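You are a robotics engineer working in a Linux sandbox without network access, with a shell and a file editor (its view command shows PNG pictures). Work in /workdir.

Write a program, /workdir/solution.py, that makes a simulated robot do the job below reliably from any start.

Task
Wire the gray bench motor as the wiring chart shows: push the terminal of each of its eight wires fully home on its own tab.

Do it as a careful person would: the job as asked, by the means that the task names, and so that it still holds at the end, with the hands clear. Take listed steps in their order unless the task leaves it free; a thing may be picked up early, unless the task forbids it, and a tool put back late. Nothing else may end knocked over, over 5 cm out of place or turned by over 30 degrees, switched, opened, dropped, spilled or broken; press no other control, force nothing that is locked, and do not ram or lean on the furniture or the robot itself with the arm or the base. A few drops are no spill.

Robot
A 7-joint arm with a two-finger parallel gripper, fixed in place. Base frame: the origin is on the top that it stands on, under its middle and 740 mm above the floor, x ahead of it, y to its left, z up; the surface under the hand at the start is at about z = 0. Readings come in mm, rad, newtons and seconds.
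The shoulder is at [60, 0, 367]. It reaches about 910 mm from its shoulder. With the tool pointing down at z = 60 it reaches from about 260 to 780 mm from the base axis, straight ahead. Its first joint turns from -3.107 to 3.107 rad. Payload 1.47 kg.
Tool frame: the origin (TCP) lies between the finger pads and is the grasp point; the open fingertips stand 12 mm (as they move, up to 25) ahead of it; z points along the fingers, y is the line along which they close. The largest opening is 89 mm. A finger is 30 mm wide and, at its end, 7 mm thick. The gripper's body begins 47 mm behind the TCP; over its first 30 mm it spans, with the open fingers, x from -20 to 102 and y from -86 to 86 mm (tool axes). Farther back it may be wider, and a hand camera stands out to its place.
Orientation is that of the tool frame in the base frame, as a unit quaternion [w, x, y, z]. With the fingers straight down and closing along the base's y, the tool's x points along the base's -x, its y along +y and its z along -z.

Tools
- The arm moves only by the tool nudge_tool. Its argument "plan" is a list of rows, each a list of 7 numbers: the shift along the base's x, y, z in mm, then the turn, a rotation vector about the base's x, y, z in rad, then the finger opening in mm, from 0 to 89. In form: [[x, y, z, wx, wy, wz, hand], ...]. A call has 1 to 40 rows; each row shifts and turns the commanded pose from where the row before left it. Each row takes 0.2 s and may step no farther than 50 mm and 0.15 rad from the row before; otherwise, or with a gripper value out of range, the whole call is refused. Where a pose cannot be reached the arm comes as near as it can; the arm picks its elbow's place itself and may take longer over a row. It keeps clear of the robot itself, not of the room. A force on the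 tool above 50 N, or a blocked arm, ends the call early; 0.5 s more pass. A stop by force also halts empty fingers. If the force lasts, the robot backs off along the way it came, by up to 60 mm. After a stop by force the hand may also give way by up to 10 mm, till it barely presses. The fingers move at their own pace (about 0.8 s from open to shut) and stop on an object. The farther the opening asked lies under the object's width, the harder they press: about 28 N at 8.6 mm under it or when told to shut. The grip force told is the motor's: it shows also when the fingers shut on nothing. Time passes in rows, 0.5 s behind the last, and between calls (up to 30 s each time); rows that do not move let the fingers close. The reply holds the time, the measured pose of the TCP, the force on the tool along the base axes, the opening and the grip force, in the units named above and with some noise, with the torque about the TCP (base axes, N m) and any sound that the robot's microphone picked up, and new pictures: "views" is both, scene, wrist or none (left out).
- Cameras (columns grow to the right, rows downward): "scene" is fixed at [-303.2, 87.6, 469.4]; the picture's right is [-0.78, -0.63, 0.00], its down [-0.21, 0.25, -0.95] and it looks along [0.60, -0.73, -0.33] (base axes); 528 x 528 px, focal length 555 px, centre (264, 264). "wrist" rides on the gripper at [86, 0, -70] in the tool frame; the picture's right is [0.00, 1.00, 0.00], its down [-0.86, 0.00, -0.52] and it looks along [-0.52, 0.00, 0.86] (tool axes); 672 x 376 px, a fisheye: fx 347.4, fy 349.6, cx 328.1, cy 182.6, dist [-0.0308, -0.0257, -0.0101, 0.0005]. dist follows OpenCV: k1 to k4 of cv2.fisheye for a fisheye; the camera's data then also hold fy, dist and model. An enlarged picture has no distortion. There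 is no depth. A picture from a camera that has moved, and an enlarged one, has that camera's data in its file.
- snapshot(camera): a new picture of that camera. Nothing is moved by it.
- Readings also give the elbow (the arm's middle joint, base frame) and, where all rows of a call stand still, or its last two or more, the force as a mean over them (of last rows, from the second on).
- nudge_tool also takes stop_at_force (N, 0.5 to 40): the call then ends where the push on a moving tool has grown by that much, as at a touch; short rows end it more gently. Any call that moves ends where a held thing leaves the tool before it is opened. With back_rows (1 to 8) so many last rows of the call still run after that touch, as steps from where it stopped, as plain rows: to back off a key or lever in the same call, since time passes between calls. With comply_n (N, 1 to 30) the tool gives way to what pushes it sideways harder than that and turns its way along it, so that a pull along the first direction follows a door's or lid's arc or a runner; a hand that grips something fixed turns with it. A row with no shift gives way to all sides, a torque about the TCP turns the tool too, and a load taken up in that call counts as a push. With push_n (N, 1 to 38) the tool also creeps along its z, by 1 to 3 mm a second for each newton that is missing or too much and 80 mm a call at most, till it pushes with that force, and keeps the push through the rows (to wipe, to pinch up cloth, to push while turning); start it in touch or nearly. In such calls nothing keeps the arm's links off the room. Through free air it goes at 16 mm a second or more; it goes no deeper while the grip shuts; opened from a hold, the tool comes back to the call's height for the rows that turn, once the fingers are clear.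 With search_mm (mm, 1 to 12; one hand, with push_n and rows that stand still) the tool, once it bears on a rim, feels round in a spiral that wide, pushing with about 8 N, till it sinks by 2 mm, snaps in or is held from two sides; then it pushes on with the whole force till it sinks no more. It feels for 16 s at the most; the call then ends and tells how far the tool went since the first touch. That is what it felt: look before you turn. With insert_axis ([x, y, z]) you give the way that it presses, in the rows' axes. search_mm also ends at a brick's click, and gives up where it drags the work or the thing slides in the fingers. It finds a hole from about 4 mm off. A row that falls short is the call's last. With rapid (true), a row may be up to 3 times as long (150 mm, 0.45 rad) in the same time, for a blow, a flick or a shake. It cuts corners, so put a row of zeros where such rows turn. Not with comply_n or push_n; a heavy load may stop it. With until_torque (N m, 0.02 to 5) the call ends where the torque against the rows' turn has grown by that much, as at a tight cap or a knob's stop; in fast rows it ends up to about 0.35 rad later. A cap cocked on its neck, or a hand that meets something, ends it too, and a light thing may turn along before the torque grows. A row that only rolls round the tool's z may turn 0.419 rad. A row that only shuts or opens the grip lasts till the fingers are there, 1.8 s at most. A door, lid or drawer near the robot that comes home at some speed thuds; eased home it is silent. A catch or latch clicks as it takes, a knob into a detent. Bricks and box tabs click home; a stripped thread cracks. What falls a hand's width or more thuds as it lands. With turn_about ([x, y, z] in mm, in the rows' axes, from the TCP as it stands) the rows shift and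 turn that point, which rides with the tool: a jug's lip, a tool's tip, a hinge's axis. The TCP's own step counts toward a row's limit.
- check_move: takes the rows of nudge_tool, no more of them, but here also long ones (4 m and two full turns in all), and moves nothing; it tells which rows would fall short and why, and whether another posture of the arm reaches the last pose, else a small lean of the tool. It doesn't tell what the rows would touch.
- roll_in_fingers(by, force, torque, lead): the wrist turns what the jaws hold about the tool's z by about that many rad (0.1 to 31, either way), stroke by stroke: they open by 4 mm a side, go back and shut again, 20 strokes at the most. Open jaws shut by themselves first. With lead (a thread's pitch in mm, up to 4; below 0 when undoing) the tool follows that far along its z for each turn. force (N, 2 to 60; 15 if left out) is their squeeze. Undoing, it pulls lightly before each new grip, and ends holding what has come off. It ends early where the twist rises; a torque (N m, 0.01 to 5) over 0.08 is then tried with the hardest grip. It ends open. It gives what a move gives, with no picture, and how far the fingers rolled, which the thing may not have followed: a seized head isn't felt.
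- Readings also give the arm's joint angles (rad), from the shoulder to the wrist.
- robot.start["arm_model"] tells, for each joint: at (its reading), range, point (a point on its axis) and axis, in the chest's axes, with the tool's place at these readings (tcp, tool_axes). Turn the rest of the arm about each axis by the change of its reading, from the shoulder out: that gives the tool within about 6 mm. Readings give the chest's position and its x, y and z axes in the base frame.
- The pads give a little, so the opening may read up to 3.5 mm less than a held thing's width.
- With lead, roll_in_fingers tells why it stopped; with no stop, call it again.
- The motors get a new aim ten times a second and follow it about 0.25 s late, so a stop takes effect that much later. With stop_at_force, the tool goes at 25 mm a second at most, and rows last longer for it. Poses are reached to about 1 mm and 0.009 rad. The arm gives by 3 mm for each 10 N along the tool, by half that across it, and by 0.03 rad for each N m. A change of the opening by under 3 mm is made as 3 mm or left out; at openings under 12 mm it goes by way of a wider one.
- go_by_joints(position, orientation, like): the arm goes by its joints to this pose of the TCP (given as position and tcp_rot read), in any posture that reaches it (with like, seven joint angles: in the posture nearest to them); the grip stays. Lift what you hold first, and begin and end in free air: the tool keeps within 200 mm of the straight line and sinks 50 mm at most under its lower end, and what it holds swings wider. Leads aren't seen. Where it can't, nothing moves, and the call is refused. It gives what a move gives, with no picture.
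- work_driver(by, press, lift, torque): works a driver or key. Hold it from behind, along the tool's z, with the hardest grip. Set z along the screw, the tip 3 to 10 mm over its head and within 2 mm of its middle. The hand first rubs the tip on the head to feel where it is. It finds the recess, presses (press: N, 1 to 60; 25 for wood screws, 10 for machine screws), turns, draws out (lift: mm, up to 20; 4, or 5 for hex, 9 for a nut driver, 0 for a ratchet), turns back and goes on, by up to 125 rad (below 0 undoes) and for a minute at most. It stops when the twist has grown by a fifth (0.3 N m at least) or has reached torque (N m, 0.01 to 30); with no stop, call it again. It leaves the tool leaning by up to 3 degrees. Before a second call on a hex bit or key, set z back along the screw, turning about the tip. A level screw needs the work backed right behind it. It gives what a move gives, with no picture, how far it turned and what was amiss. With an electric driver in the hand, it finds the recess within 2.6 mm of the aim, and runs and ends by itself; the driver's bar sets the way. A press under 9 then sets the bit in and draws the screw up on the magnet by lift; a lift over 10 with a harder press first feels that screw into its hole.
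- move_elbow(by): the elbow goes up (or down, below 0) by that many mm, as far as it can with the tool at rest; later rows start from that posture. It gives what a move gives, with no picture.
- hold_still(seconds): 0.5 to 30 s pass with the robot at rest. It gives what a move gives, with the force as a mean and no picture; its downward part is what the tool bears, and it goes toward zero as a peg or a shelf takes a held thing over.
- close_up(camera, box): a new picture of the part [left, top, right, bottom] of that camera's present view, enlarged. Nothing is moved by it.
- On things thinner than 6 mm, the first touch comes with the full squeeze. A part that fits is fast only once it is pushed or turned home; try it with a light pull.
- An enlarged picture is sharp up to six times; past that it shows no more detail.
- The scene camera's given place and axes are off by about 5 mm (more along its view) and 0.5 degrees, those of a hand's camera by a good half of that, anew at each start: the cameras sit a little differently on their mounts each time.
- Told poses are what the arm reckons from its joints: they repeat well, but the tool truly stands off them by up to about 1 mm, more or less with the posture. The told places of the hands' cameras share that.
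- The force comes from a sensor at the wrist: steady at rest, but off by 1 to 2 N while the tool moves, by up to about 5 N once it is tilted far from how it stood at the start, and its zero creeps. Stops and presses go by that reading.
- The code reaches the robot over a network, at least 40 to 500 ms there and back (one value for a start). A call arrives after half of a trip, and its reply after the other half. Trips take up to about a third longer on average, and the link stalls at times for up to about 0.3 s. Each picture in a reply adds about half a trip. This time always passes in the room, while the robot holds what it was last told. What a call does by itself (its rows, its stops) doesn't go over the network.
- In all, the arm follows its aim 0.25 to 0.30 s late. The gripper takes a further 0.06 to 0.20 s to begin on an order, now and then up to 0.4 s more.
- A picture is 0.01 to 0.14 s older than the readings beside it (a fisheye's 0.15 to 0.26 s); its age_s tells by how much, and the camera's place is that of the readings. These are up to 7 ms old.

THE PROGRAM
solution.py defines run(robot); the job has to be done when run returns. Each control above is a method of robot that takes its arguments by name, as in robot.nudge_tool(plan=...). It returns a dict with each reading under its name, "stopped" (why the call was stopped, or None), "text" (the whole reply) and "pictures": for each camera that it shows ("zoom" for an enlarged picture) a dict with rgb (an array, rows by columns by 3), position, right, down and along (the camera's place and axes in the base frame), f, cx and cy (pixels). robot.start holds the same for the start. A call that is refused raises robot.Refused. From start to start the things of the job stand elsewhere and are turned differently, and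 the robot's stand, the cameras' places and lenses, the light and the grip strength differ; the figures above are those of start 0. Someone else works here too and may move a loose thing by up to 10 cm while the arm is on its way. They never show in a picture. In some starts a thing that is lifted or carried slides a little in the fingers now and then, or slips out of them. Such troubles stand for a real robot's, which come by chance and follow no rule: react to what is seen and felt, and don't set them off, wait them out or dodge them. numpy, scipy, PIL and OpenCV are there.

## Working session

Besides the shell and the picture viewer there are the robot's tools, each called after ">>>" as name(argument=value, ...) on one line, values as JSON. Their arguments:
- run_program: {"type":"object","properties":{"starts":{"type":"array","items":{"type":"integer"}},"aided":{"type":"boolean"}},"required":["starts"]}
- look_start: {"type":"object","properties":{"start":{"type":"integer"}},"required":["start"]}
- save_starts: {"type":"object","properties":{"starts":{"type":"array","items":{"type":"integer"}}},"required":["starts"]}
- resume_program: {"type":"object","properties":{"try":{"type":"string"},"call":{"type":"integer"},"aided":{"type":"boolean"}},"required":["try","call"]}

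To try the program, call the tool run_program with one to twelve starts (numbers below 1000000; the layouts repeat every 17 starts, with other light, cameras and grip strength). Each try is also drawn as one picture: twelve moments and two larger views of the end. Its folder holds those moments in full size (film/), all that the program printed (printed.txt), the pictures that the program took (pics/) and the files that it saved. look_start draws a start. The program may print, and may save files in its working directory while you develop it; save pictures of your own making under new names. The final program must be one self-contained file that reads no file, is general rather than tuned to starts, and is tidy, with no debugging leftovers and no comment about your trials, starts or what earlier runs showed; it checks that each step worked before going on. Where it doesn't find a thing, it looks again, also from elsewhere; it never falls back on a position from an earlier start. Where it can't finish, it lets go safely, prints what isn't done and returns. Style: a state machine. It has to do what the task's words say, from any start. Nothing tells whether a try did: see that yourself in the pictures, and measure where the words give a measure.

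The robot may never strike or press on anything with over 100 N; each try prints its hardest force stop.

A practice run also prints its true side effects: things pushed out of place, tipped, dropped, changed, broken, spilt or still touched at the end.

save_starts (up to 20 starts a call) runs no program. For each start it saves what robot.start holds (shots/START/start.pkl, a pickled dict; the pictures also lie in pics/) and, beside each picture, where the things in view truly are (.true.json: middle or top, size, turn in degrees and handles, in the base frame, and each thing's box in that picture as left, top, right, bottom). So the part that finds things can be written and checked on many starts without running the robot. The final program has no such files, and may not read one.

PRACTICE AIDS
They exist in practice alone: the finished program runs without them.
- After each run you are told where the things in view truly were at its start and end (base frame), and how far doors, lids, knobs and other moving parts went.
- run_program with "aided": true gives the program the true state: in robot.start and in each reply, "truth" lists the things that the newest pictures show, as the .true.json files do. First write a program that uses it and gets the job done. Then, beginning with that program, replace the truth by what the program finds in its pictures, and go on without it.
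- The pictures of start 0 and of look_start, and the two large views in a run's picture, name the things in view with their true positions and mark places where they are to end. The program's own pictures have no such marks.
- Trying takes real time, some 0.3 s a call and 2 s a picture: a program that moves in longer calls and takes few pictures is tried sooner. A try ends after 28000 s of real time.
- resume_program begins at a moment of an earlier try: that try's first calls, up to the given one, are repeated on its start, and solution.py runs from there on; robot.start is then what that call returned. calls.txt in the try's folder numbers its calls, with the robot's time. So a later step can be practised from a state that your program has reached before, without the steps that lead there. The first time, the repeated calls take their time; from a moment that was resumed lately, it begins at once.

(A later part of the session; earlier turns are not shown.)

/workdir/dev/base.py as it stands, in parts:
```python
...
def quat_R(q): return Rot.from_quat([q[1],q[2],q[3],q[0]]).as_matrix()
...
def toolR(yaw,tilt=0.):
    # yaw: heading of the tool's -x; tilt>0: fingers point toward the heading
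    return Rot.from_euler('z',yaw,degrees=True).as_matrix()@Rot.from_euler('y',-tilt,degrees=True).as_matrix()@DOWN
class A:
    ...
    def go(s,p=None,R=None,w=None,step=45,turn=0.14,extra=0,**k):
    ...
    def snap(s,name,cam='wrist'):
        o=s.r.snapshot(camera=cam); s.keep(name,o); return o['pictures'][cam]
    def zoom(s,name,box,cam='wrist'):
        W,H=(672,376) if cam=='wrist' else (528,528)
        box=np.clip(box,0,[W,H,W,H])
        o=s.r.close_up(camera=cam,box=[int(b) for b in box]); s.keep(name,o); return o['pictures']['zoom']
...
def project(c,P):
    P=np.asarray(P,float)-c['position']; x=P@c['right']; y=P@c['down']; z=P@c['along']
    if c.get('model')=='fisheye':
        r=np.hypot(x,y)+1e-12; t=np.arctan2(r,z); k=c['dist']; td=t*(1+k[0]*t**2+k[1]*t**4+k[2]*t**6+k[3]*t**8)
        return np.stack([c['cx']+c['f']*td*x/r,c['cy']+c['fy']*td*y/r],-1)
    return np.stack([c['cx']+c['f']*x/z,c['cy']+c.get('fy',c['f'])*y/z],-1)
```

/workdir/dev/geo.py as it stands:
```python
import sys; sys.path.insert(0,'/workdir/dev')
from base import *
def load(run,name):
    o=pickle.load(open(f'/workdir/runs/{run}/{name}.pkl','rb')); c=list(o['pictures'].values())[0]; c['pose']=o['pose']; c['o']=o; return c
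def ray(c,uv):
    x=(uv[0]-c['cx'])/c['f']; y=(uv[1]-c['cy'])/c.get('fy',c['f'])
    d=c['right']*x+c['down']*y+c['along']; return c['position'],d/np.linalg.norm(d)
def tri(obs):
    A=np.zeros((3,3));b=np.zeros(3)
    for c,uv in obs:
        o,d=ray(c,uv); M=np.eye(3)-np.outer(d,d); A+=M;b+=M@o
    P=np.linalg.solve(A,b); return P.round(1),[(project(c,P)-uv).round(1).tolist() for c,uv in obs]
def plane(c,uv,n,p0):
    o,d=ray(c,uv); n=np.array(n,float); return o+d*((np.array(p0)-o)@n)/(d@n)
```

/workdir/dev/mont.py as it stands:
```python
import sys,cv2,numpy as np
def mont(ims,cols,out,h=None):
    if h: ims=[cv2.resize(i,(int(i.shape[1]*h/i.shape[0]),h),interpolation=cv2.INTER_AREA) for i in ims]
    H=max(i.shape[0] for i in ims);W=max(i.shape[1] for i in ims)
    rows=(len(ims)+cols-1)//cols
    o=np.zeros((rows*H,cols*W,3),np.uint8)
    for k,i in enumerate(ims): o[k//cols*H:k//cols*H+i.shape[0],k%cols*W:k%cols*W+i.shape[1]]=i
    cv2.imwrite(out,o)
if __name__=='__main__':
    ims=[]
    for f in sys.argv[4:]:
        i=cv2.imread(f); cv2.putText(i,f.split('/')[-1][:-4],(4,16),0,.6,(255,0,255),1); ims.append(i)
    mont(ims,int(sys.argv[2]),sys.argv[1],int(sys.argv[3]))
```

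View /workdir/v/a.png

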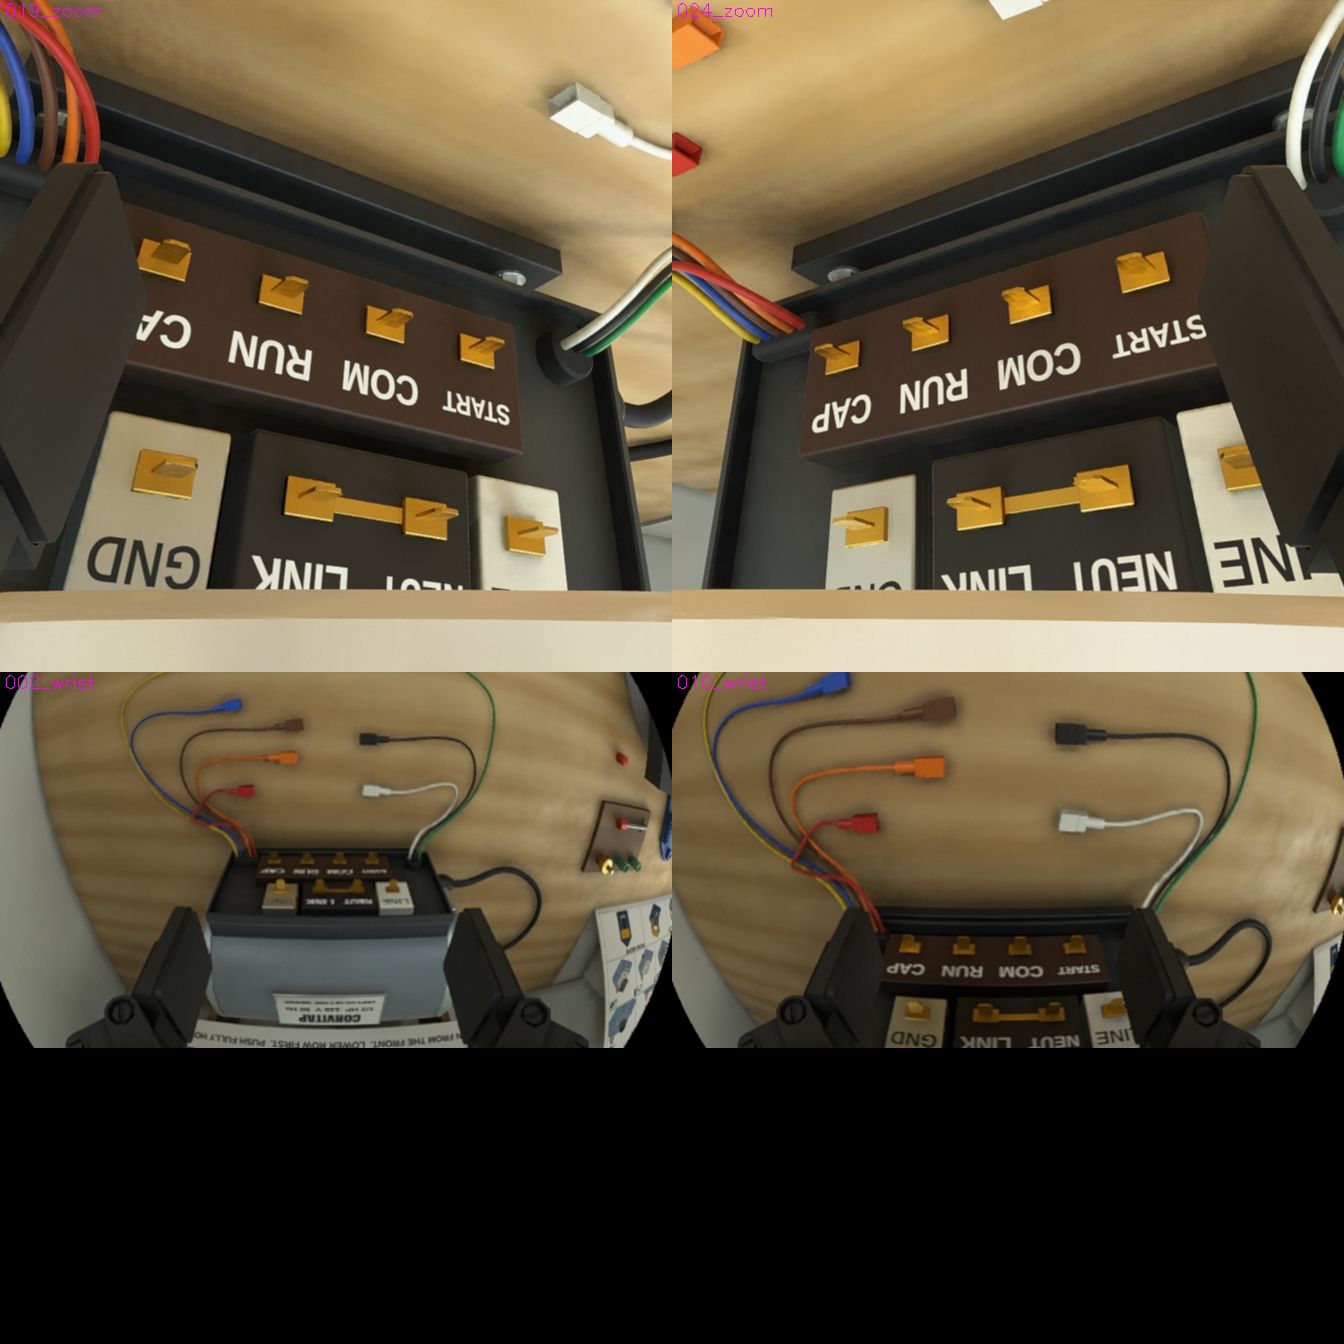

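```bash
cd /workdir && cat > dev/fit0.py <<'EOF'
from geo import *
from scipy import ndimage as ndi
from scipy.optimize import least_squares
def box(x0,x1,y0,y1,z0,z1): return np.array([[x,y,z] for x in (x0,x1) for y in (y0,y1) for z in (z0,z1)],float)
def silhouette(uvs,hidden=(),gap=3.,margin=1.5):
    hulls=[cv2.convexHull(uv.astype(np.float32),returnPoints=False)[:,0] for uv in list(uvs)+list(hidden)]
    alluv=list(uvs)+list(hidden)
    planes=[]
    for uv,h in zip(alluv,hulls):
        a=uv[h]; e=np.roll(a,-1,0)-a; n=np.stack([e[:,1],-e[:,0]],1); n/=np.linalg.norm(n,axis=1)[:,None]+1e-12
        if ((a-a.mean(0))*n).sum()<0: n=-n
        planes.append((n,(n*a).sum(1)))
    I,J,T,N=[],[],[],[]; off=0
    for k,uv in enumerate(uvs):
        h=hulls[k]
        for i,j,n in zip(h,np.roll(h,-1),planes[k][0]):
            L=np.linalg.norm(uv[j]-uv[i]); m=int(L/gap)
            if m<2: continue
            t=(np.arange(1,m))/m; p=uv[i]+t[:,None]*(uv[j]-uv[i]); ok=np.ones(len(t),bool)
            for q,(pn,pd) in enumerate(planes):
                if q!=k: ok&=(p@pn.T-pd).max(1)>margin
            I+=[i+off]*ok.sum();J+=[j+off]*ok.sum();T+=list(t[ok]);N+=[n]*ok.sum()
        off+=len(uv)
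    return np.array(I),np.array(J),np.array(T)[:,None],np.array(N)
def edges(F,p,n,reach):
    s=np.arange(-reach,reach+.01,.5); q=p[:,None]+s[None,:,None]*n[:,None]
    v=ndi.map_coordinates(F,[q[...,1],q[...,0]],order=1,mode='nearest')
    g=-ndi.gaussian_filter1d(v,1.5,axis=1,order=1,mode='nearest')
    k=np.clip(g.argmax(1),1,len(s)-2); r=np.arange(len(p))
    a,b,c=g[r,k-1],g[r,k],g[r,k+1]
    d=np.clip((a-c)/(2*(a-2*b+c)-1e-9),-1,1)
    return s[k]+d*.5,b*2
def corrected(c,h):
    M=np.stack([c['right'],c['down'],c['along']],1); d=dict(c)
    d['position']=c['position']+M@h[:3]; M=M@Rot.from_rotvec(h[3:6]).as_matrix()
    d['right'],d['down'],d['along']=M.T; return d
EOF
cat > dev/cal0.py <<'EOF'
from fit0 import *
cams=[load('005_start0',f'b{i}z') for i in range(5)]+[load('004_start0',n) for n in ('front_z','front2_z','front_z2')]
def model(x):
    c=x[6:30].reshape(8,3); pw,ph,pt,tl,tw,tt=x[30:36]; S=[]
    for p in c:
        S.append(box(0,pt,-pw,pw,-ph,ph)+p)
        S.append(np.vstack([box(-tl+1.2,0,-tw,tw,-tt,tt),box(-tl,-tl+.01,-tw+1,tw-1,-tt*.5,tt*.5)])+p)
    S.append(box(.3,pt,0,30,-1.7,1.7)+c[5])
    return S
x=np.r_[np.zeros(6),np.array([[258.1,-548.6,52.8],[258.2,-519.2,52.8],[258.1,-489.7,52.9],[258.1,-460.1,53],[259.6,-538.4,93.8],[259,-506.8,94],[259,-477,94],[259,-447,94]]).ravel(),6,4,.8,8,3.2,.5]
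for it,reach in enumerate((6,4,3,2,2)):
    obs=[]
    for c in cams:
        rgb=c['rgb'].astype(float); F=(rgb[...,0]+rgb[...,1])/2-rgb[...,2]
        cc=corrected(c,x); S=model(x); uvs=[project(cc,s) for s in S]
        I,J,T,N=silhouette(uvs,gap=2); V=np.vstack(S); p=project(cc,V[I]*(1-T)+V[J]*T)
        d,g=edges(F,p,N,reach); ok=(g>7)&(I<len(V)-8)
        obs.append((c,I[ok],J[ok],T[ok],N[ok],(p+d[:,None]*N)[ok]))
    def res(x,split=False):
        V=np.vstack(model(x))
        r=[((project(corrected(c,x),V[I]*(1-T)+V[J]*T)-q)*N).sum(1)*min(1,700/c['f']) for c,I,J,T,N,q in obs]
        return r if split else np.concatenate(r+[x[:3]/3,x[3:6]/.005])
    x=least_squares(res,x,loss='soft_l1',f_scale=.3,x_scale='jac').x
    print([round(float(np.median(abs(r))),2) for r in res(x,True)])
np.set_printoptions(suppress=True,precision=3)
print(x[:3],np.degrees(x[3:6]));print(x[6:30].reshape(8,3));print(x[30:])
np.save('/workdir/dev/cal0.npy',x)
EOF
cd dev && python3 cal0.py
```

```text
[0.46, 0.67, 0.27, 0.33, 0.52, 1.71, 0.61, 0.7]
[0.57, 0.5, 0.35, 0.42, 0.6, 1.55, 0.61, 0.32]
[0.57, 0.47, 0.34, 0.45, 0.63, 1.47, 0.58, 0.32]
[0.46, 0.35, 0.3, 0.31, 0.44, 1.02, 0.52, 0.25]
[0.46, 0.35, 0.3, 0.31, 0.45, 1.02, 0.53, 0.25]
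[ 1.982  3.67  -8.372] [ 0.249 -0.664 -0.041]
[[ 260.009 -551.1     57.753]
 [ 259.99  -520.585   57.737]
 [ 259.931 -490.005   57.726]
 [ 259.767 -459.396   57.843]
 [ 260.462 -539.731  100.787]
 [ 260.158 -507.215  100.686]
 [ 260.07  -476.627  100.629]
 [ 260.37  -446.034  100.465]]
[5.898 3.649 0.164 9.612 3.024 0.398]
```

```bash
cd /workdir && cat > dev/cal1.py <<'EOF'
from fit0 import *
from mont import mont
cams=[load('005_start0',f'b{i}z') for i in range(7)]+[load('004_start0',n) for n in ('front_z','front2_z','front_z2')]
def model(x):
    c=x[0:24].reshape(8,3); pw,ph,pt,tl,tw,tt=x[24:30]; S=[]
    for p in c:
        S.append(box(0,pt,-pw,pw,-ph,ph)+p)
        S.append(np.vstack([box(-tl+1.2,0,-tw,tw,-tt,tt),box(-tl,-tl+.01,-tw+1,tw-1,-tt*.5,tt*.5)])+p)
    S.append(box(.3,pt,0,30,-1.7,1.7)+c[5])
    return S
x=np.r_[np.array([[258.1,-549.4,52.8],[258.2,-519.4,52.8],[258.1,-489.4,52.9],[258.1,-459.4,53],[259.6,-538.4,93.8],[259,-506.8,94],[259,-477,94],[259,-447,94]]).ravel(),6,4,.8,9,3.2,.5,0,np.zeros(6*len(cams))]
H=lambda x,k:x[31+6*k:37+6*k]
for it,reach in enumerate((6,6,4,3,2,2)):
    obs=[];ims=[]
    for k,c in enumerate(cams):
        rgb=c['rgb'].astype(float); F=(rgb[...,0]+rgb[...,1])/2-rgb[...,2]
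        cc=corrected(c,H(x,k)); S=model(x); uvs=[project(cc,s) for s in S]
        I,J,T,N=silhouette(uvs,gap=2); V=np.vstack(S); p=project(cc,V[I]*(1-T)+V[J]*T)
        d,g=edges(F,p,N,reach*max(1,c['f']/900)); ok=(g>7)&(I<len(V)-8)
        obs.append((c,I[ok],J[ok],T[ok],N[ok],(p+d[:,None]*N)[ok]))
        im=cv2.resize(c['rgb'][...,::-1],None,fx=2,fy=2)
        for q in p: cv2.circle(im,tuple(np.round(q*2+.5).astype(int)),0,(255,0,0))
        ims.append(im)
    def res(x,split=False):
        V=np.vstack(model(x))
        r=[((project(corrected(c,H(x,k)),V[I]*(1-T)+V[J]*T)-q)*N).sum(1)+x[30] for k,(c,I,J,T,N,q) in enumerate(obs)]
        return r if split else np.concatenate(r+[(x[31:].reshape(-1,6)/[30,30,30,.1,.1,.1]).ravel(),[(x[10]-x[1]-90)*10]])
    x=least_squares(res,x,loss='soft_l1',f_scale=.3,x_scale='jac',max_nfev=15).x
    print([round(float(np.median(abs(r))),2) for r in res(x,True)])
np.set_printoptions(suppress=True,precision=2)
print(x[:24].reshape(8,3));print(x[24:31]); print(x[31:].reshape(-1,6)*[1,1,1,57.3,57.3,57.3])
for k,c in enumerate(cams):
    cc=corrected(c,H(x,k)); B=np.array([258,-500,73.])
    f=lambda c:np.array([(B-c['position'])@c[a] for a in ('right','down','along')])
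    print(f(c),f(c)-f(cc))
mont([ims[3][300:1200],ims[9][:900]],2,'/workdir/v/a.png',700)
EOF
cd dev && python3 cal1.py
```

```text
[0.29, 0.51, 0.3, 0.38, 0.29, 0.52, 0.39, 0.27, 0.4, 0.69]
[0.13, 0.2, 0.17, 0.15, 0.2, 0.14, 0.17, 0.15, 0.17, 0.17]
[0.14, 0.19, 0.17, 0.17, 0.2, 0.15, 0.19, 0.15, 0.18, 0.17]
[0.14, 0.19, 0.17, 0.17, 0.2, 0.14, 0.19, 0.15, 0.17, 0.17]
[0.12, 0.15, 0.15, 0.14, 0.16, 0.13, 0.18, 0.13, 0.15, 0.15]
[0.13, 0.14, 0.14, 0.14, 0.16, 0.13, 0.17, 0.13, 0.15, 0.15]
[[ 260.59 -550.33   51.32]
 [ 260.47 -520.32   51.3 ]
 [ 260.31 -490.31   51.38]
 [ 260.22 -460.33   51.31]
 [ 261.13 -539.32   93.38]
 [ 260.69 -507.35   93.37]
 [ 260.49 -477.36   93.44]
 [ 260.74 -447.31   93.34]]
[5.75 3.56 0.07 9.45 2.95 0.42 0.2 ]
[[-0.03 -0.42 -0.56  0.21 -0.15 -0.28]
 [ 0.11  0.81  0.89  0.02 -0.12 -0.27]
 [-0.26 -0.95 -1.59  0.26 -0.17 -0.26]
 [-0.46 -0.21 -0.11  0.09 -0.14 -0.08]
 [ 0.62 -0.83 -0.25 -0.04 -0.29 -0.33]
 [-1.71 -0.96 -0.88 -0.05  0.05 -0.24]
 [ 0.84 -0.66 -0.76 -0.08 -0.3  -0.41]
 [-0.46  0.05 -1.14  0.26 -0.15 -0.14]
 [-0.22  1.02  0.72  0.04 -0.19 -0.29]
 [ 1.02  0.23 -0.4   0.27 -0.35 -0.02]]
[  0.29  61.75 153.66] [-0.11 -0.99 -0.33]
[  0.56  56.68 165.7 ] [0.02 0.74 0.91]
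[  0.    69.52 170.33] [-0.45 -1.72 -1.27]
[-16.73  83.71 177.88] [-0.76 -0.46 -0.02]
[ 17.04  82.78 176.81] [ 0.2  -0.81 -0.22]
[-62.55  94.69 195.64] [-1.15 -0.53 -0.91]
[ 64.2   93.17 195.85] [ 0.48 -0.85 -0.55]
[  0.24  68.34 154.54] [-0.71 -0.65 -0.82]
[  0.26  59.78 161.12] [-0.45  0.91  0.77]
[  0.24  68.6  154.73] [ 0.1  -0.51 -0.08]
```

```bash
cd /workdir && cat dev/base.py > solution.py; cat >> solution.py <<'EOF'
def run(robot):
    a=A(robot)
    a.go([175,-500,250],toolR(0))
    a.go([200,-500,80],toolR(0,20))
    u,v=328,310
    for n,h in enumerate([50,50,50,50,50,50]):
        z=a.zoom(f'z{n}',[u-h,v-h,u+h,v+h])
    for n,h in enumerate([50,50,160,160,100,66,30,50]):
        a.last=robot.hold_still(seconds=0.5)
        print(a.last['position'],a.last['tcp_rot'],a.last['joint angles'],a.last['ft_force'])
        z=a.zoom(f'z{n+6}',[u-h,v-min(h,66),u+h,v+min(h,66)])
    a.zoom('wide',[0,0,672,376])
    print(a.last['text'])
EOF
```

```text
(no output)
```

>>> run_program(starts=[0], aided=true)

```text
start 0: the program ran to its end; ended at 14 s after 25 calls; force stops 0; side effects: none; picture: runs/006_start0/film.png
truly, at the start (base frame, mm): white motor wire middle [225.0, -399.0, 12.0]; white spade terminal middle [210.0, -454.0, 3.0], turned 175.0 degrees; black motor wire middle [198.0, -386.0, 9.0]; black spade terminal middle [158.0, -458.0, 3.0], turned -179.0 degrees; green motor wire middle [160.0, -368.0, 8.0]; green spade terminal middle [70.0, -444.0, 3.0], turned 180.0 degrees; red motor wire middle [234.0, -612.0, 17.0]; red spade terminal middle [210.0, -589.0, 3.0], turned 0.0 degrees; orange motor wire middle [209.0, -605.0, 10.0]; orange spade terminal middle [176.0, -545.0, 3.0], turned -1.0 degrees; brown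 motor wire middle [192.0, -615.0, 8.0]; brown spade terminal middle [145.0, -538.0, 3.0], turned 6.0 degrees; blue motor wire middle [184.0, -657.0, 7.0]; blue spade terminal middle [123.0, -596.0, 3.0], turned 8.0 degrees; yellow motor wire middle [161.0, -667.0, 6.0]; yellow spade terminal middle [72.0, -587.0, 3.0], turned 7.0 degrees
truly, at the end (base frame, mm): white motor wire middle [225.0, -399.0, 12.0]; white spade terminal middle [210.0, -454.0, 3.0], turned 175.0 degrees; black motor wire middle [198.0, -386.0, 9.0]; black spade terminal middle [158.0, -458.0, 3.0], turned -179.0 degrees; green motor wire middle [160.0, -368.0, 8.0]; green spade terminal middle [70.0, -444.0, 3.0], turned 180.0 degrees; red motor wire middle [234.0, -612.0, 17.0]; red spade terminal middle [210.0, -589.0, 3.0], turned 0.0 degrees; orange motor wire middle [209.0, -605.0, 10.0]; orange spade terminal middle [176.0, -545.0, 3.0], turned -1.0 degrees; brown motor wire middle [192.0, -615.0, 8.0]; brown spade terminal middle [145.0, -538.0, 3.0], turned 6.0 degrees; blue motor wire middle [184.0, -657.0, 7.0]; blue spade terminal middle [123.0, -596.0, 3.0], turned 8.0 degrees; yellow motor wire middle [161.0, -667.0, 6.0]; yellow spade terminal middle [72.0, -587.0, 3.0], turned 7.0 degrees
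go [ 175. -500.  250.] -> [175.7, -499.7, 250.1] [ 0.002 -0.002  0.004] [-0.2, -0.1, 0.0] 88.8 0.1 None [-1.326, 0.225, -0.019, 1.99, 0.007, 0.929, 1.789]
go [ 200. -500.   80.] -> [199.7, -500.5, 81.1] [ 0.003 -0.003 -0.004] [0.4, -0.2, 0.4] 88.8 0.0 None [-1.585, 0.585, 0.208, 2.072, 0.511, 0.494, 1.278]
[199.5, -499.7, 80.5] [0.175, 0.002, 0.985, 0.0] [-1.585, 0.585, 0.209, 2.075, 0.515, 0.49, 1.278] [0.0, 0.2, 0.1]
[199.5, -499.7, 80.5] [0.175, 0.002, 0.985, 0.0] [-1.585, 0.585, 0.209, 2.075, 0.515, 0.49, 1.278] [-0.1, 0.1, 0.2]
[199.5, -499.7, 80.5] [0.175, 0.002, 0.985, 0.0] [-1.585, 0.585, 0.209, 2.075, 0.515, 0.49, 1.278] [0.0, 0.1, 0.1]
[199.5, -499.7, 80.5] [0.175, 0.002, 0.985, 0.0] [-1.585, 0.585, 0.209, 2.075, 0.515, 0.49, 1.278] [0.0, 0.0, 0.1]
[199.5, -499.7, 80.5] [0.175, 0.002, 0.985, 0.0] [-1.585, 0.585, 0.209, 2.075, 0.515, 0.49, 1.278] [-0.1, 0.1, 0.2]
[199.5, -499.7, 80.5] [0.175, 0.002, 0.985, 0.0] [-1.585, 0.585, 0.209, 2.075, 0.515, 0.49, 1.278] [0.0, 0.1, 0.1]
[199.5, -499.7, 80.5] [0.175, 0.002, 0.985, 0.0] [-1.585, 0.585, 0.209, 2.075, 0.515, 0.49, 1.278] [-0.2, 0.0, 0.3]
[199.5, -499.7, 80.5] [0.175, 0.002, 0.985, 0.0] [-1.585, 0.585, 0.209, 2.075, 0.515, 0.49, 1.278] [0.1, 0.1, 0.1]
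time_s: 13.7
position: [199.5, -499.7, 80.5]
tcp_rot: [0.175, 0.002, 0.985, 0.0]
ft_force: [0.1, 0.1, 0.1]
mean force: [-0.09, 0.07, 0.2]
ft_torque: [-0.01, 0.03, -0.01]
width: 88.8
grip_force: 0.1
joint angles: [-1.585, 0.585, 0.209, 2.075, 0.515, 0.49, 1.278]
elbow: [68.0, -205.0, 583.3]
chest position: [0.0, 0.0, 366.8]
chest axes: [[1.0, 0.0, 0.0], [0.0, 1.0, 0.0], [0.0, 0.0, 1.0]]
```

```bash
cd /workdir/dev && python3 - <<'EOF'
from fit0 import *
for n in range(14):
    c=load('006_start0',f'z{n}')
    g=c['rgb'].astype(float).min(2)
    yy,xx=np.mgrid[:672,:672]; X=(xx+.5-c['cx'])/c['f'];Y=(yy+.5-c['cy'])/c['f']
    m=(abs(X-.03)<.05)&(abs(Y-.405)<.035)
    w=(g>110)*m
    l,k=ndi.label(w); s=ndi.sum(w,l,range(1,k+1)); 
    cs=[(X[l==i+1].mean(),Y[l==i+1].mean()) for i in range(k) if s[i]>s.max()*.3]
    cs=min(cs)
    print(n,c['f'],c['cx'],c['cy'],c['position'],c['along'],c['right'],np.round(np.array(cs)*160,2))
c=load('006_start0','wide');print(c['f'],c['cx'],c['cy'])
EOF
```

```text
0 1963.6 336.3 -443.2 [  94.1 -500.   116.2] [ 0.7811 -0.0019 -0.6244] [2.9e-03 1.0e+00 6.0e-04] [ 3.83 65.78]
1 1963.6 336.3 -443.2 [  93.8 -500.1  116.2] [ 0.7812 -0.0031 -0.6243] [ 3.7e-03  1.0e+00 -4.0e-04] [ 3.81 64.83]
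2 1963.6 336.3 -443.2 [  93.9 -500.1  116.1] [ 0.7811 -0.0036 -0.6245] [ 4.4e-03  1.0e+00 -3.0e-04] [ 3.5  65.31]
3 1963.6 336.3 -443.2 [  94.1 -500.   116.1] [ 0.7811 -0.0036 -0.6245] [ 4.3e-03  1.0e+00 -4.0e-04] [ 3.66 65.3 ]
4 1963.6 336.3 -443.2 [  94.2 -499.9  116.1] [ 0.7811 -0.0036 -0.6245] [ 4.2e-03  1.0e+00 -5.0e-04] [ 3.45 65.33]
5 1963.6 336.3 -443.2 [  94.1 -499.9  116.1] [ 0.781  -0.0036 -0.6246] [ 4.2e-03  1.0e+00 -5.0e-04] [ 3.35 65.27]
6 1963.6 336.3 -443.2 [  94.1 -500.   116.1] [ 0.7809 -0.0036 -0.6247] [ 4.2e-03  1.0e+00 -5.0e-04] [ 3.42 65.3 ]
7 1963.6 336.3 -443.2 [  94.1 -500.   116.1] [ 0.7809 -0.0036 -0.6247] [ 4.2e-03  1.0e+00 -5.0e-04] [ 3.43 65.31]
8 576.3 336.1 82.7 [  94.1 -500.   116.1] [ 0.7809 -0.0036 -0.6247] [ 4.2e-03  1.0e+00 -5.0e-04] [ 3.45 65.47]
9 576.3 336.1 82.7 [  94.1 -500.   116.1] [ 0.781  -0.0036 -0.6247] [ 4.2e-03  1.0e+00 -5.0e-04] [ 3.46 65.43]
10 988.9 336.1 -74.8 [  94.1 -499.9  116.1] [ 0.781  -0.0036 -0.6247] [ 4.2e-03  1.0e+00 -5.0e-04] [ 3.45 65.34]
11 1460.3 336.2 -259.8 [  94.1 -500.   116.1] [ 0.7809 -0.0036 -0.6247] [ 4.2e-03  1.0e+00 -5.0e-04] [ 3.44 65.34]
12 2506.8 337.0 -636.9 [  94.1 -500.   116.1] [ 0.7809 -0.0036 -0.6247] [ 4.2e-03  1.0e+00 -5.0e-04] [ 3.44 65.36]
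13 1963.6 336.3 -443.2 [  94.1 -500.   116.1] [ 0.7809 -0.0036 -0.6247] [ 4.2e-03  1.0e+00 -5.0e-04] [ 3.42 65.31]
156.7 335.8 335.8
```

```bash
cd /workdir && cat >> dev/base.py <<'EOF'
def hd(deg): return np.array([np.cos(np.radians(deg)),np.sin(np.radians(deg)),0.])
def hold(a,t=0.8):
    a.last=l=a.r.hold_still(seconds=t)
    print('  hold',l['position'],np.round(Rot.from_matrix(quat_R(l['tcp_rot'])@a.R.T).as_rotvec(),3),l.get('mean force'),l['ft_torque'],l['width'],l['grip_force'])
def camof(a):
    R=quat_R(a.last['tcp_rot']); c=dict(a.r.start['pictures'].get('wrist',{})) if 0 else dict(f=347.4,fy=349.6,cx=328.1,cy=182.6,dist=[-0.0308,-0.0257,-0.0101,0.0005],model='fisheye')
    c.update(position=np.array(a.last['position'])+R@[86,0,-70],right=R@[0,1,0],down=R@[-.856,0,-.517],along=R@[-.517,0,.856]); return c
def look(a,name,P,h):
    u,v=project(camof(a),P); v=min(v,370); m=min(h,376-v)
    return a.zoom(name,[u-h,v-m,u+h,v+m])
SC=dict(position=np.array([-303.2,87.6,469.4]),right=np.array([-0.7765,-0.6301,0.0]),down=np.array([-0.2056,0.2534,-0.9453]),along=np.array([0.5956,-0.734,-0.3263]),f=555.,cx=264.,cy=264.)
def side(a,name,P,h=60):
    u,v=project(SC,P); return a.zoom(name,[u-h,v-h,u+h,v+h],'scene')
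EOF
cat dev/base.py > solution.py; cat >> solution.py <<'EOF'
def run(robot):
    a=A(robot)
    a.go([175,-500,250],toolR(0))
    B=np.array([255,-500,75.])
    n=0
    for yaw,tilt,d,h in [(0,20,50,85),(0,0,45,115),(0,35,70,70),(35,15,60,90),(-35,15,60,90)]:
        R=toolR(yaw,tilt)
        p=B-d*hd(yaw); p[2]=h
        p[0]=min(p[0],255-35-abs(np.sin(np.radians(yaw)))*70)
        a.go(p,R); hold(a)
        look(a,f'b{n}z',B,125)
        n+=1
    T=np.array([72,-587,0.]); H=97
    G=T-9.5*hd(H)
    a.go([100,-540,100],toolR(40),w=20)
    a.go(G+[0,0,45],toolR(H),w=20); hold(a)
    look(a,'t0',T+[0,0,3],50)
    a.go(G+[0,0,28]); hold(a)
    look(a,'t1',T+[0,0,3],50)
    a.go(G+[0,0,20],step=.4,stop_at_force=2); hold(a)
    look(a,'t2',T+[0,0,3],50)
    a.go(a.p+[0,0,1.0]); hold(a)
    a.go(w=0,extra=3); hold(a)
    look(a,'t3',T+[0,0,3],50)
    a.go(a.p+[0,0,30]); hold(a)
    look(a,'t4',a.p+a.R@[-10,0,21],50)
    side(a,'s4',a.p)
    a.go([140,-500,75],toolR(45),step=25,turn=.1)
    a.go([215,-460,75],toolR(0),step=25,turn=.1); hold(a)
    look(a,'t5',a.p+a.R@[-20,0,21],56)
    side(a,'s5',a.p,100)
    a.snap('w5')
EOF
```

```text
(no output)
```

>>> run_program(starts=[0], aided=true)

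```text
start 0: the program ran to its end; ended at 46 s after 41 calls; force stops 0; side effects: wm end yellow is still touched; picture: runs/007_start0/film.png
truly, at the start (base frame, mm): white motor wire middle [225.0, -399.0, 12.0]; white spade terminal middle [210.0, -454.0, 3.0], turned 175.0 degrees; black motor wire middle [198.0, -386.0, 9.0]; black spade terminal middle [158.0, -458.0, 3.0], turned -179.0 degrees; green motor wire middle [160.0, -368.0, 8.0]; green spade terminal middle [70.0, -444.0, 3.0], turned 180.0 degrees; red motor wire middle [234.0, -612.0, 17.0]; red spade terminal middle [210.0, -589.0, 3.0], turned 0.0 degrees; orange motor wire middle [209.0, -605.0, 10.0]; orange spade terminal middle [176.0, -545.0, 3.0], turned -1.0 degrees; brown motor wire middle [192.0, -615.0, 8.0]; brown spade terminal middle [145.0, -538.0, 3.0], turned 6.0 degrees; blue motor wire middle [184.0, -657.0, 7.0]; blue spade terminal middle [123.0, -596.0, 3.0], turned 8.0 degrees; yellow motor wire middle [161.0, -667.0, 6.0]; yellow spade terminal middle [72.0, -587.0, 3.0], turned 7.0 degrees
truly, at the end (base frame, mm): white motor wire middle [225.0, -399.0, 12.0]; white spade terminal middle [210.0, -454.0, 3.0], turned 175.0 degrees; black motor wire middle [198.0, -386.0, 9.0]; black spade terminal middle [158.0, -458.0, 3.0], turned -179.0 degrees; green motor wire middle [160.0, -368.0, 8.0]; green spade terminal middle [70.0, -444.0, 3.0], turned 180.0 degrees; red motor wire middle [233.0, -612.0, 18.0]; red spade terminal middle [210.0, -589.0, 3.0], turned -1.0 degrees; orange motor wire middle [209.0, -605.0, 10.0]; orange spade terminal middle [176.0, -545.0, 3.0], turned -1.0 degrees; brown motor wire middle [192.0, -615.0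, 8.0]; brown spade terminal middle [145.0, -538.0, 3.0], turned 6.0 degrees; blue motor wire middle [176.0, -618.0, 7.0]; blue spade terminal middle [129.0, -521.0, 3.0], turned 3.0 degrees; yellow motor wire middle [184.0, -567.0, 17.0]; yellow spade terminal middle [225.0, -461.0, 52.0], turned -89.0 degrees
6]
  hold [72.6, -596.2, 44.9] [ 0.003  0.    -0.001] [-0.03, -0.03, -0.12] [0.01, -0.03, 0.0] 19.9 0.0
go [  73.2 -596.4   28. ] -> [72.7, -596.6, 28.3] [ 0.003  0.    -0.001] [0.0, -0.3, -0.1] 19.9 0.0 None [-1.719, 0.904, 0.194, 1.632, -0.26, 0.634, 0.059]
  hold [72.7, -596.6, 28.3] [ 0.003  0.    -0.001] [0.0, -0.19, -0.26] [0.03, 0.01, 0.0] 19.9 0.0
go [  73.2 -596.4   20. ] -> [72.7, -596.5, 24.8] [ 0.004  0.002 -0.001] [-0.1, 0.2, 0.3] 19.9 0.1 stopped in row 12: the force on the tool changed by as much as was asked; the commanded pose now lies on the row's line, as far along as the tool got [-1.717, 0.913, 0.19, 1.627, -0.26, 0.63, 0.059]
time_s: 29.9
position: [72.7, -596.5, 24.8]
tcp_rot: [-0.001, 0.749, -0.663, -0.002]
ft_force: [-0.1, 0.2, 0.3]
ft_torque: [0.0, -0.01, 0.0]
width: 19.9
grip_force: 0.1
joint angles: [-1.717, 0.913, 0.19, 1.627, -0.26, 0.63, 0.059]
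elbow: [31.0, -262.0, 505.1]
joints allow a turn about the tool's z of: [3.665, -3.491]
chest position: [0.0, 0.0, 366.8]
chest axes: [[1.0, 0.0, 0.0], [0.0, 1.0, 0.0], [0.0, 0.0, 1.0]]
stopped in row 12: the force on the tool changed by as much as was asked; the commanded pose now lies on the row's line, as far along as the tool got
  hold [72.7, -596.6, 24.8] [-0.001 -0.001 -0.   ] [0.03, 0.14, 0.12] [0.01, -0.01, 0.0] 19.9 0.1
go [  72.7 -596.5   25.8] -> [72.9, -596.5, 25.8] [-0.001 -0.002  0.001] [0.1, 0.1, -0.3] 19.9 0.0 None [-1.717, 0.911, 0.192, 1.628, -0.258, 0.632, 0.059]
  hold [72.9, -596.6, 25.8] [-0.001 -0.002  0.001] [0.11, 0.1, -0.18] [-0.03, 0.01, 0.01] 19.9 0.1
go [  72.7 -596.5   25.8] -> [72.9, -596.5, 25.7] [-0.001 -0.002  0.001] [0.0, 0.0, -0.3] 10.7 27.6 None [-1.717, 0.911, 0.192, 1.628, -0.258, 0.632, 0.059]
  hold [72.9, -596.5, 25.7] [-0.001 -0.002  0.001] [0.07, 0.14, -0.24] [-0.01, 0.02, 0.0] 10.7 27.8
go [  72.7 -596.5   55.8] -> [72.6, -596.5, 56.5] [-0.001 -0.001 -0.   ] [-0.1, -0.2, -0.4] 10.7 27.9 None [-1.724, 0.84, 0.201, 1.655, -0.241, 0.675, 0.049]
  hold [72.7, -596.3, 56.0] [-0.001 -0.001 -0.   ] [-0.17, -0.2, -0.4] [0.03, -0.04, 0.0] 10.7 28.0
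go [ 140. -500.   75.] -> [139.3, -499.3, 75.0] [-0.007  0.001 -0.001] [0.1, -0.2, -0.3] 10.7 28.6 None [-1.449, 0.559, 0.035, 2.098, -0.044, 0.482, 0.977]
go [ 215. -460.   75.] -> [214.5, -459.9, 74.6] [0.    0.008 0.   ] [-0.2, 0.0, -0.4] 10.7 27.9 None [-1.098, 0.524, -0.138, 2.169, 0.14, 0.461, 1.799]
  hold [214.8, -459.8, 74.6] [0.002 0.008 0.004] [-0.14, 0.08, -0.25] [-0.01, -0.04, 0.0] 10.7 28.2
```

```bash
cd /workdir; python3 dev/mont.py v/a.png 4 450 $(ls runs/007_start0/pics/*zoom*.png | tail -8)
```

```text
(no output)
```

View /workdir/v/a.png

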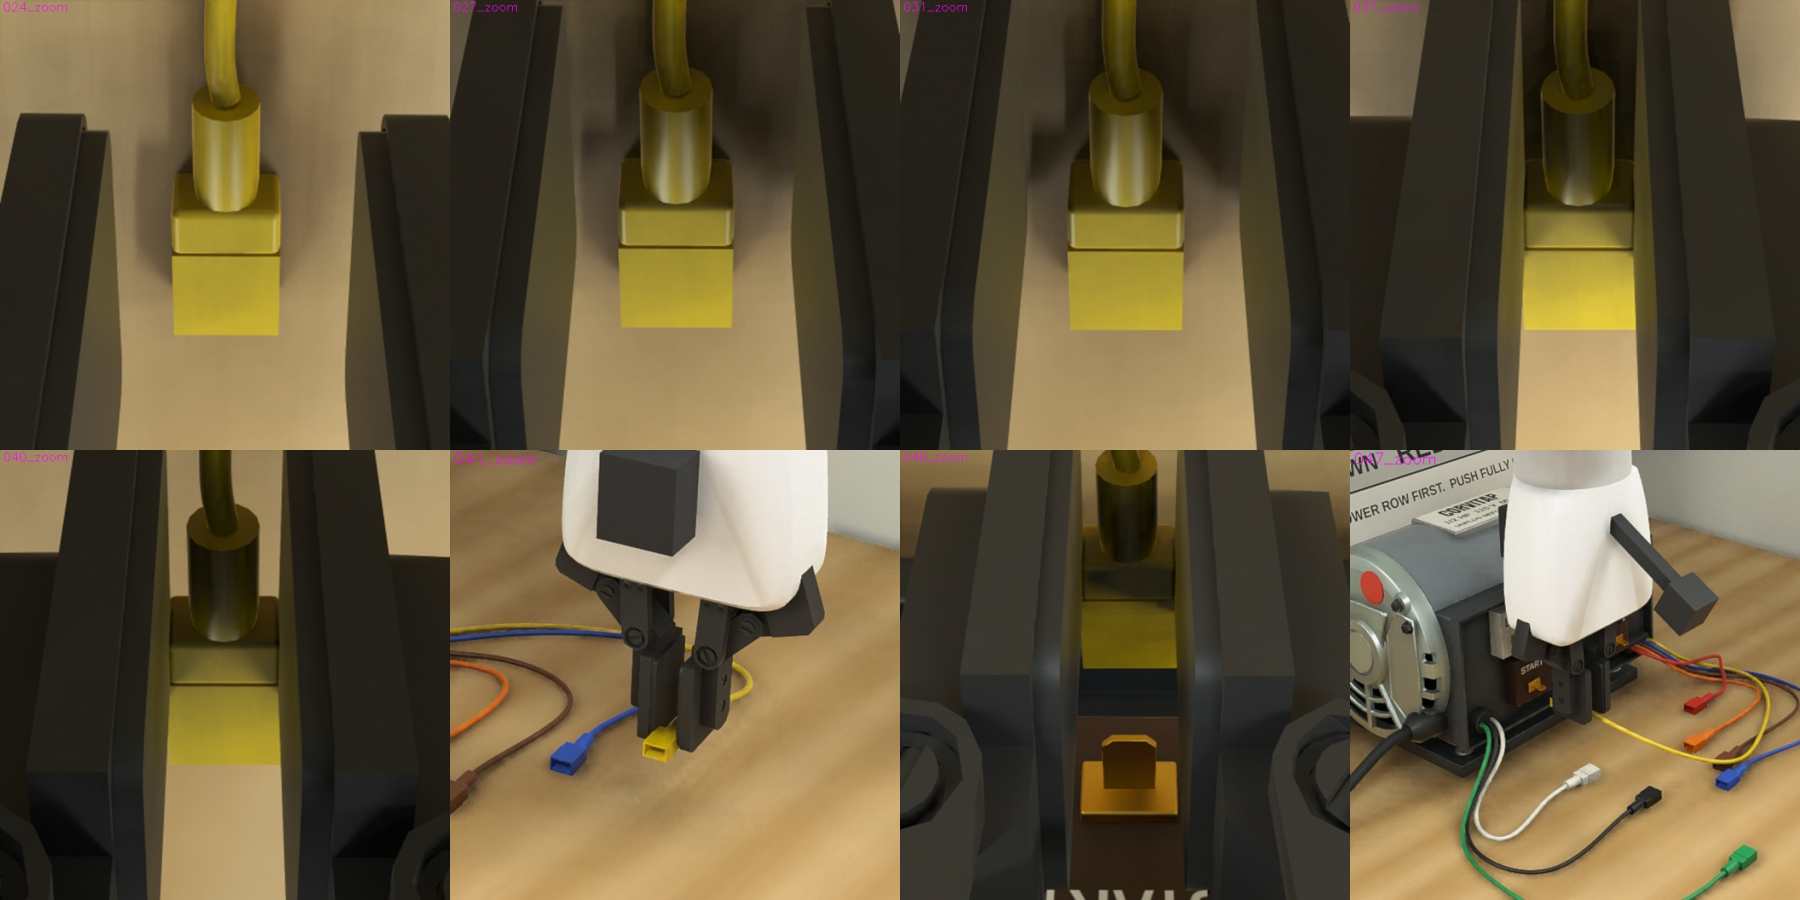

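```bash
cd /workdir/dev && sed -i "s/^cams=.*/cams=[load('007_start0',f'b{i}z') for i in range(5)]+[load('006_start0',n) for n in ('z7','z9','z10')]/" cal0.py cal1.py && sed -i 's/v=ndi.map_coordinates(F,\[q\[...,1\],q\[...,0\]\]/v=ndi.map_coordinates(F,[q[...,1]-.5,q[...,0]-.5]/' fit0.py && python3 cal0.py; python3 cal1.py
cd /workdir; cat dev/base.py > solution.py; cat >> solution.py <<'EOF'
def run(robot):
    a=A(robot); a.w=0; a.p=np.array([215,-460,75.]); a.R=toolR(0)
    a.go([223,-460,75]); hold(a)
    look(a,'i0',a.p+a.R@[-20,0,21],56)
    for x in range(225,241,1):
        l=a.go([x,-460,75],step=1)
        print('   T',l['ft_torque'],[t for t in l['text'].split('\n') if 'sound' in t or 'hear' in t or 'click' in t])
        if x in (229,233,236,238): look(a,f'i{x}',a.p+a.R@[-20,0,21],56)
        if abs(l['ft_force'][0])>25: break
    hold(a)
    look(a,'i9',a.p+a.R@[-20,0,21],56)
    side(a,'s9',a.p+[20,0,10],45)
    print(a.last['text'])
EOF
```

```text
[0.46, 0.63, 0.39, 0.25, 0.31, 0.26, 0.17, 0.28]
[0.53, 0.59, 0.32, 0.22, 0.31, 0.16, 0.16, 0.27]
[0.54, 0.57, 0.34, 0.22, 0.3, 0.16, 0.16, 0.26]
[0.45, 0.47, 0.37, 0.2, 0.26, 0.14, 0.14, 0.23]
[0.44, 0.46, 0.4, 0.19, 0.26, 0.15, 0.14, 0.23]
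[ 1.978  2.576 -5.012] [-0.077 -0.904 -0.056]
[[ 259.414 -550.848   57.179]
 [ 259.564 -520.756   57.026]
 [ 259.659 -490.68    56.932]
 [ 259.632 -460.597   56.922]
 [ 259.852 -539.606   99.311]
 [ 259.702 -507.487   99.167]
 [ 259.698 -477.407   99.063]
 [ 260.126 -447.335   98.967]]
[5.812 3.622 0.096 9.544 2.901 0.543]
[0.24, 0.29, 0.21, 0.35, 0.26, 0.67, 0.19, 0.44]
[0.1, 0.21, 0.12, 0.12, 0.11, 0.1, 0.11, 0.18]
[0.1, 0.22, 0.12, 0.13, 0.11, 0.09, 0.11, 0.17]
[0.1, 0.21, 0.12, 0.13, 0.11, 0.1, 0.11, 0.17]
[0.09, 0.16, 0.11, 0.11, 0.09, 0.1, 0.1, 0.11]
[0.1, 0.16, 0.11, 0.11, 0.09, 0.1, 0.11, 0.11]
[[ 261.   -550.58   51.22]
 [ 260.9  -520.56   51.25]
 [ 260.83 -490.59   51.26]
 [ 260.71 -460.58   51.27]
 [ 261.54 -539.63   93.28]
 [ 261.25 -507.62   93.27]
 [ 261.13 -477.59   93.29]
 [ 261.21 -447.58   93.32]]
[5.76 3.58 0.05 9.48 2.94 0.43 0.17]
[[ 0.02 -0.34 -0.02  0.17 -0.26 -0.19]
 [-0.16  1.43  0.7   0.12 -0.15 -0.24]
 [-0.5  -1.5  -1.13  0.07 -0.24 -0.18]
 [-1.06  0.27 -0.43  0.22 -0.16  0.  ]
 [ 0.73  0.26 -0.14  0.22 -0.38 -0.38]
 [ 1.09  0.4  -0.29  0.36 -0.55 -0.06]
 [ 0.08 -0.18 -0.29  0.2  -0.28 -0.19]
 [-0.11 -0.5  -0.11  0.05 -0.23 -0.2 ]]
[  0.44  61.4  153.95] [-0.48 -0.79  0.16]
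[  1.04  56.8  165.21] [-0.38  1.08  0.82]
[  0.36  69.15 170.28] [-1.   -1.71 -1.04]
[-16.33  83.72 177.57] [-1.56 -0.41 -0.15]
[ 17.94  83.27 176.97] [ 0.11 -0.54  0.29]
[  0.71  68.73 154.91] [-0.33 -0.57  0.14]
[  0.71  68.73 154.93] [-0.46 -0.72 -0.05]
[  0.61  68.73 154.93] [-0.49 -0.64 -0.04]Traceback (most recent call last):
  File "/workdir/dev/cal1.py", line 36, in <module>
    mont([ims[3][300:1200],ims[9][:900]],2,'/workdir/v/a.png',700)
                           ~~~^^^
IndexError: list index out of range
```

>>> resume_program(try="007_start0", call=41, aided=true)

```text
start 0: the program ran to its end; ended at 64 s after 26 calls; force stops 0; side effects: wm end yellow is still touched; picture: runs/008_start0/film.png
truly, at the start (base frame, mm): white motor wire middle [225.0, -399.0, 12.0]; white spade terminal middle [210.0, -454.0, 3.0], turned 175.0 degrees; black motor wire middle [198.0, -386.0, 9.0]; black spade terminal middle [158.0, -458.0, 3.0], turned -179.0 degrees; green motor wire middle [160.0, -368.0, 8.0]; green spade terminal middle [70.0, -444.0, 3.0], turned 180.0 degrees; red motor wire middle [234.0, -612.0, 17.0]; red spade terminal middle [210.0, -589.0, 3.0], turned 0.0 degrees; orange motor wire middle [209.0, -605.0, 10.0]; orange spade terminal middle [176.0, -545.0, 3.0], turned -1.0 degrees; brown motor wire middle [192.0, -615.0, 8.0]; brown spade terminal middle [145.0, -538.0, 3.0], turned 6.0 degrees; blue motor wire middle [184.0, -657.0, 7.0]; blue spade terminal middle [123.0, -596.0, 3.0], turned 8.0 degrees; yellow motor wire middle [161.0, -667.0, 6.0]; yellow spade terminal middle [72.0, -587.0, 3.0], turned 7.0 degrees
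truly, at the end (base frame, mm): white motor wire middle [225.0, -399.0, 12.0]; white spade terminal middle [210.0, -454.0, 3.0], turned 175.0 degrees; black motor wire middle [198.0, -386.0, 9.0]; black spade terminal middle [158.0, -458.0, 3.0], turned -179.0 degrees; green motor wire middle [160.0, -368.0, 8.0]; green spade terminal middle [70.0, -444.0, 3.0], turned 180.0 degrees; red motor wire middle [233.0, -612.0, 18.0]; red spade terminal middle [210.0, -589.0, 3.0], turned -1.0 degrees; orange motor wire middle [209.0, -605.0, 10.0]; orange spade terminal middle [176.0, -545.0, 3.0], turned -1.0 degrees; brown motor wire middle [192.0, -615.0, 8.0]; brown spade terminal middle [145.0, -538.0, 3.0], turned 6.0 degrees; blue motor wire middle [176.0, -618.0, 7.0]; blue spade terminal middle [129.0, -521.0, 3.0], turned 3.0 degrees; yellow motor wire middle [191.0, -565.0, 18.0]; yellow spade terminal middle [246.0, -461.0, 52.0], turned -90.0 degrees
[]
go [ 230. -460.   75.] -> [229.7, -458.9, 74.6] [ 0.002  0.006 -0.004] [-0.1, 0.1, -0.3] 10.7 27.9 None [-1.1, 0.531, -0.108, 2.154, 0.108, 0.468, 1.855]
   T [-0.01, -0.02, 0.0] []
go [ 231. -460.   75.] -> [230.5, -459.9, 74.4] [ 0.002  0.006 -0.004] [-0.2, 0.0, -0.4] 10.7 28.0 None [-1.1, 0.532, -0.108, 2.149, 0.108, 0.469, 1.857]
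   T [0.0, -0.03, 0.0] []
go [ 232. -460.   75.] -> [232.2, -460.0, 74.6] [ 0.002  0.006 -0.004] [-0.4, -0.2, -0.2] 10.7 28.4 None [-1.096, 0.534, -0.108, 2.147, 0.108, 0.469, 1.859]
   T [0.02, -0.06, 0.0] []
go [ 233. -460.   75.] -> [232.7, -459.3, 74.1] [ 0.002  0.006 -0.004] [-0.4, 0.0, -0.3] 10.7 28.0 None [-1.094, 0.534, -0.108, 2.149, 0.108, 0.469, 1.861]
   T [0.01, -0.07, 0.0] []
go [ 234. -460.   75.] -> [234.4, -459.7, 74.3] [ 0.002  0.006 -0.004] [-0.1, -0.2, -0.6] 10.7 27.9 None [-1.091, 0.534, -0.108, 2.145, 0.108, 0.471, 1.864]
   T [0.03, -0.02, 0.0] []
go [ 235. -460.   75.] -> [234.2, -459.6, 74.2] [ 0.002  0.006 -0.004] [-0.4, -0.1, -0.5] 10.7 28.2 None [-1.093, 0.534, -0.108, 2.145, 0.108, 0.469, 1.864]
   T [0.01, -0.06, 0.0] []
go [ 236. -460.   75.] -> [235.1, -459.8, 74.2] [ 0.002  0.008 -0.006] [-1.7, 0.0, 0.0] 10.7 28.4 None [-1.089, 0.536, -0.11, 2.143, 0.108, 0.471, 1.866]
   T [-0.01, -0.03, -0.01] []
go [ 237. -460.   75.] -> [235.1, -459.8, 74.2] [ 0.002  0.008 -0.006] [-3.1, 0.5, 0.6] 10.7 27.7 None [-1.087, 0.536, -0.11, 2.142, 0.108, 0.475, 1.868]
   T [0.01, 0.02, 0.0] []
go [ 238. -460.   75.] -> [235.1, -459.9, 74.2] [ 0.004  0.01  -0.008] [-4.9, 1.0, 1.0] 10.7 28.0 None [-1.086, 0.538, -0.113, 2.14, 0.106, 0.476, 1.871]
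   T [0.01, 0.03, 0.0] []
go [ 239. -460.   75.] -> [235.2, -459.8, 74.2] [ 0.002  0.012 -0.008] [-5.7, 0.1, 0.9] 10.7 27.7 None [-1.084, 0.538, -0.115, 2.14, 0.106, 0.475, 1.873]
   T [0.03, 0.03, -0.02] []
go [ 240. -460.   75.] -> [235.2, -459.8, 74.2] [ 0.004  0.014 -0.01 ] [-7.4, 0.6, 1.7] 10.7 28.5 None [-1.082, 0.538, -0.117, 2.14, 0.105, 0.478, 1.876]
   T [0.02, 0.05, -0.02] []
  hold [235.2, -459.8, 74.2] [ 0.004  0.014 -0.01 ] [-7.3, 0.64, 1.5] [0.01, 0.07, -0.02] 10.7 27.7
time_s: 63.9
position: [235.2, -459.8, 74.2]
tcp_rot: [-0.007, 0.005, 1.0, 0.002]
ft_force: [-7.3, 0.7, 1.6]
mean force: [-7.3, 0.64, 1.5]
ft_torque: [0.01, 0.07, -0.02]
width: 10.7
grip_force: 27.7
joint angles: [-1.082, 0.538, -0.117, 2.14, 0.105, 0.478, 1.876]
elbow: [146.0, -175.1, 592.0]
chest position: [0.0, 0.0, 366.8]
chest axes: [[1.0, 0.0, 0.0], [0.0, 1.0, 0.0], [0.0, 0.0, 1.0]]
```

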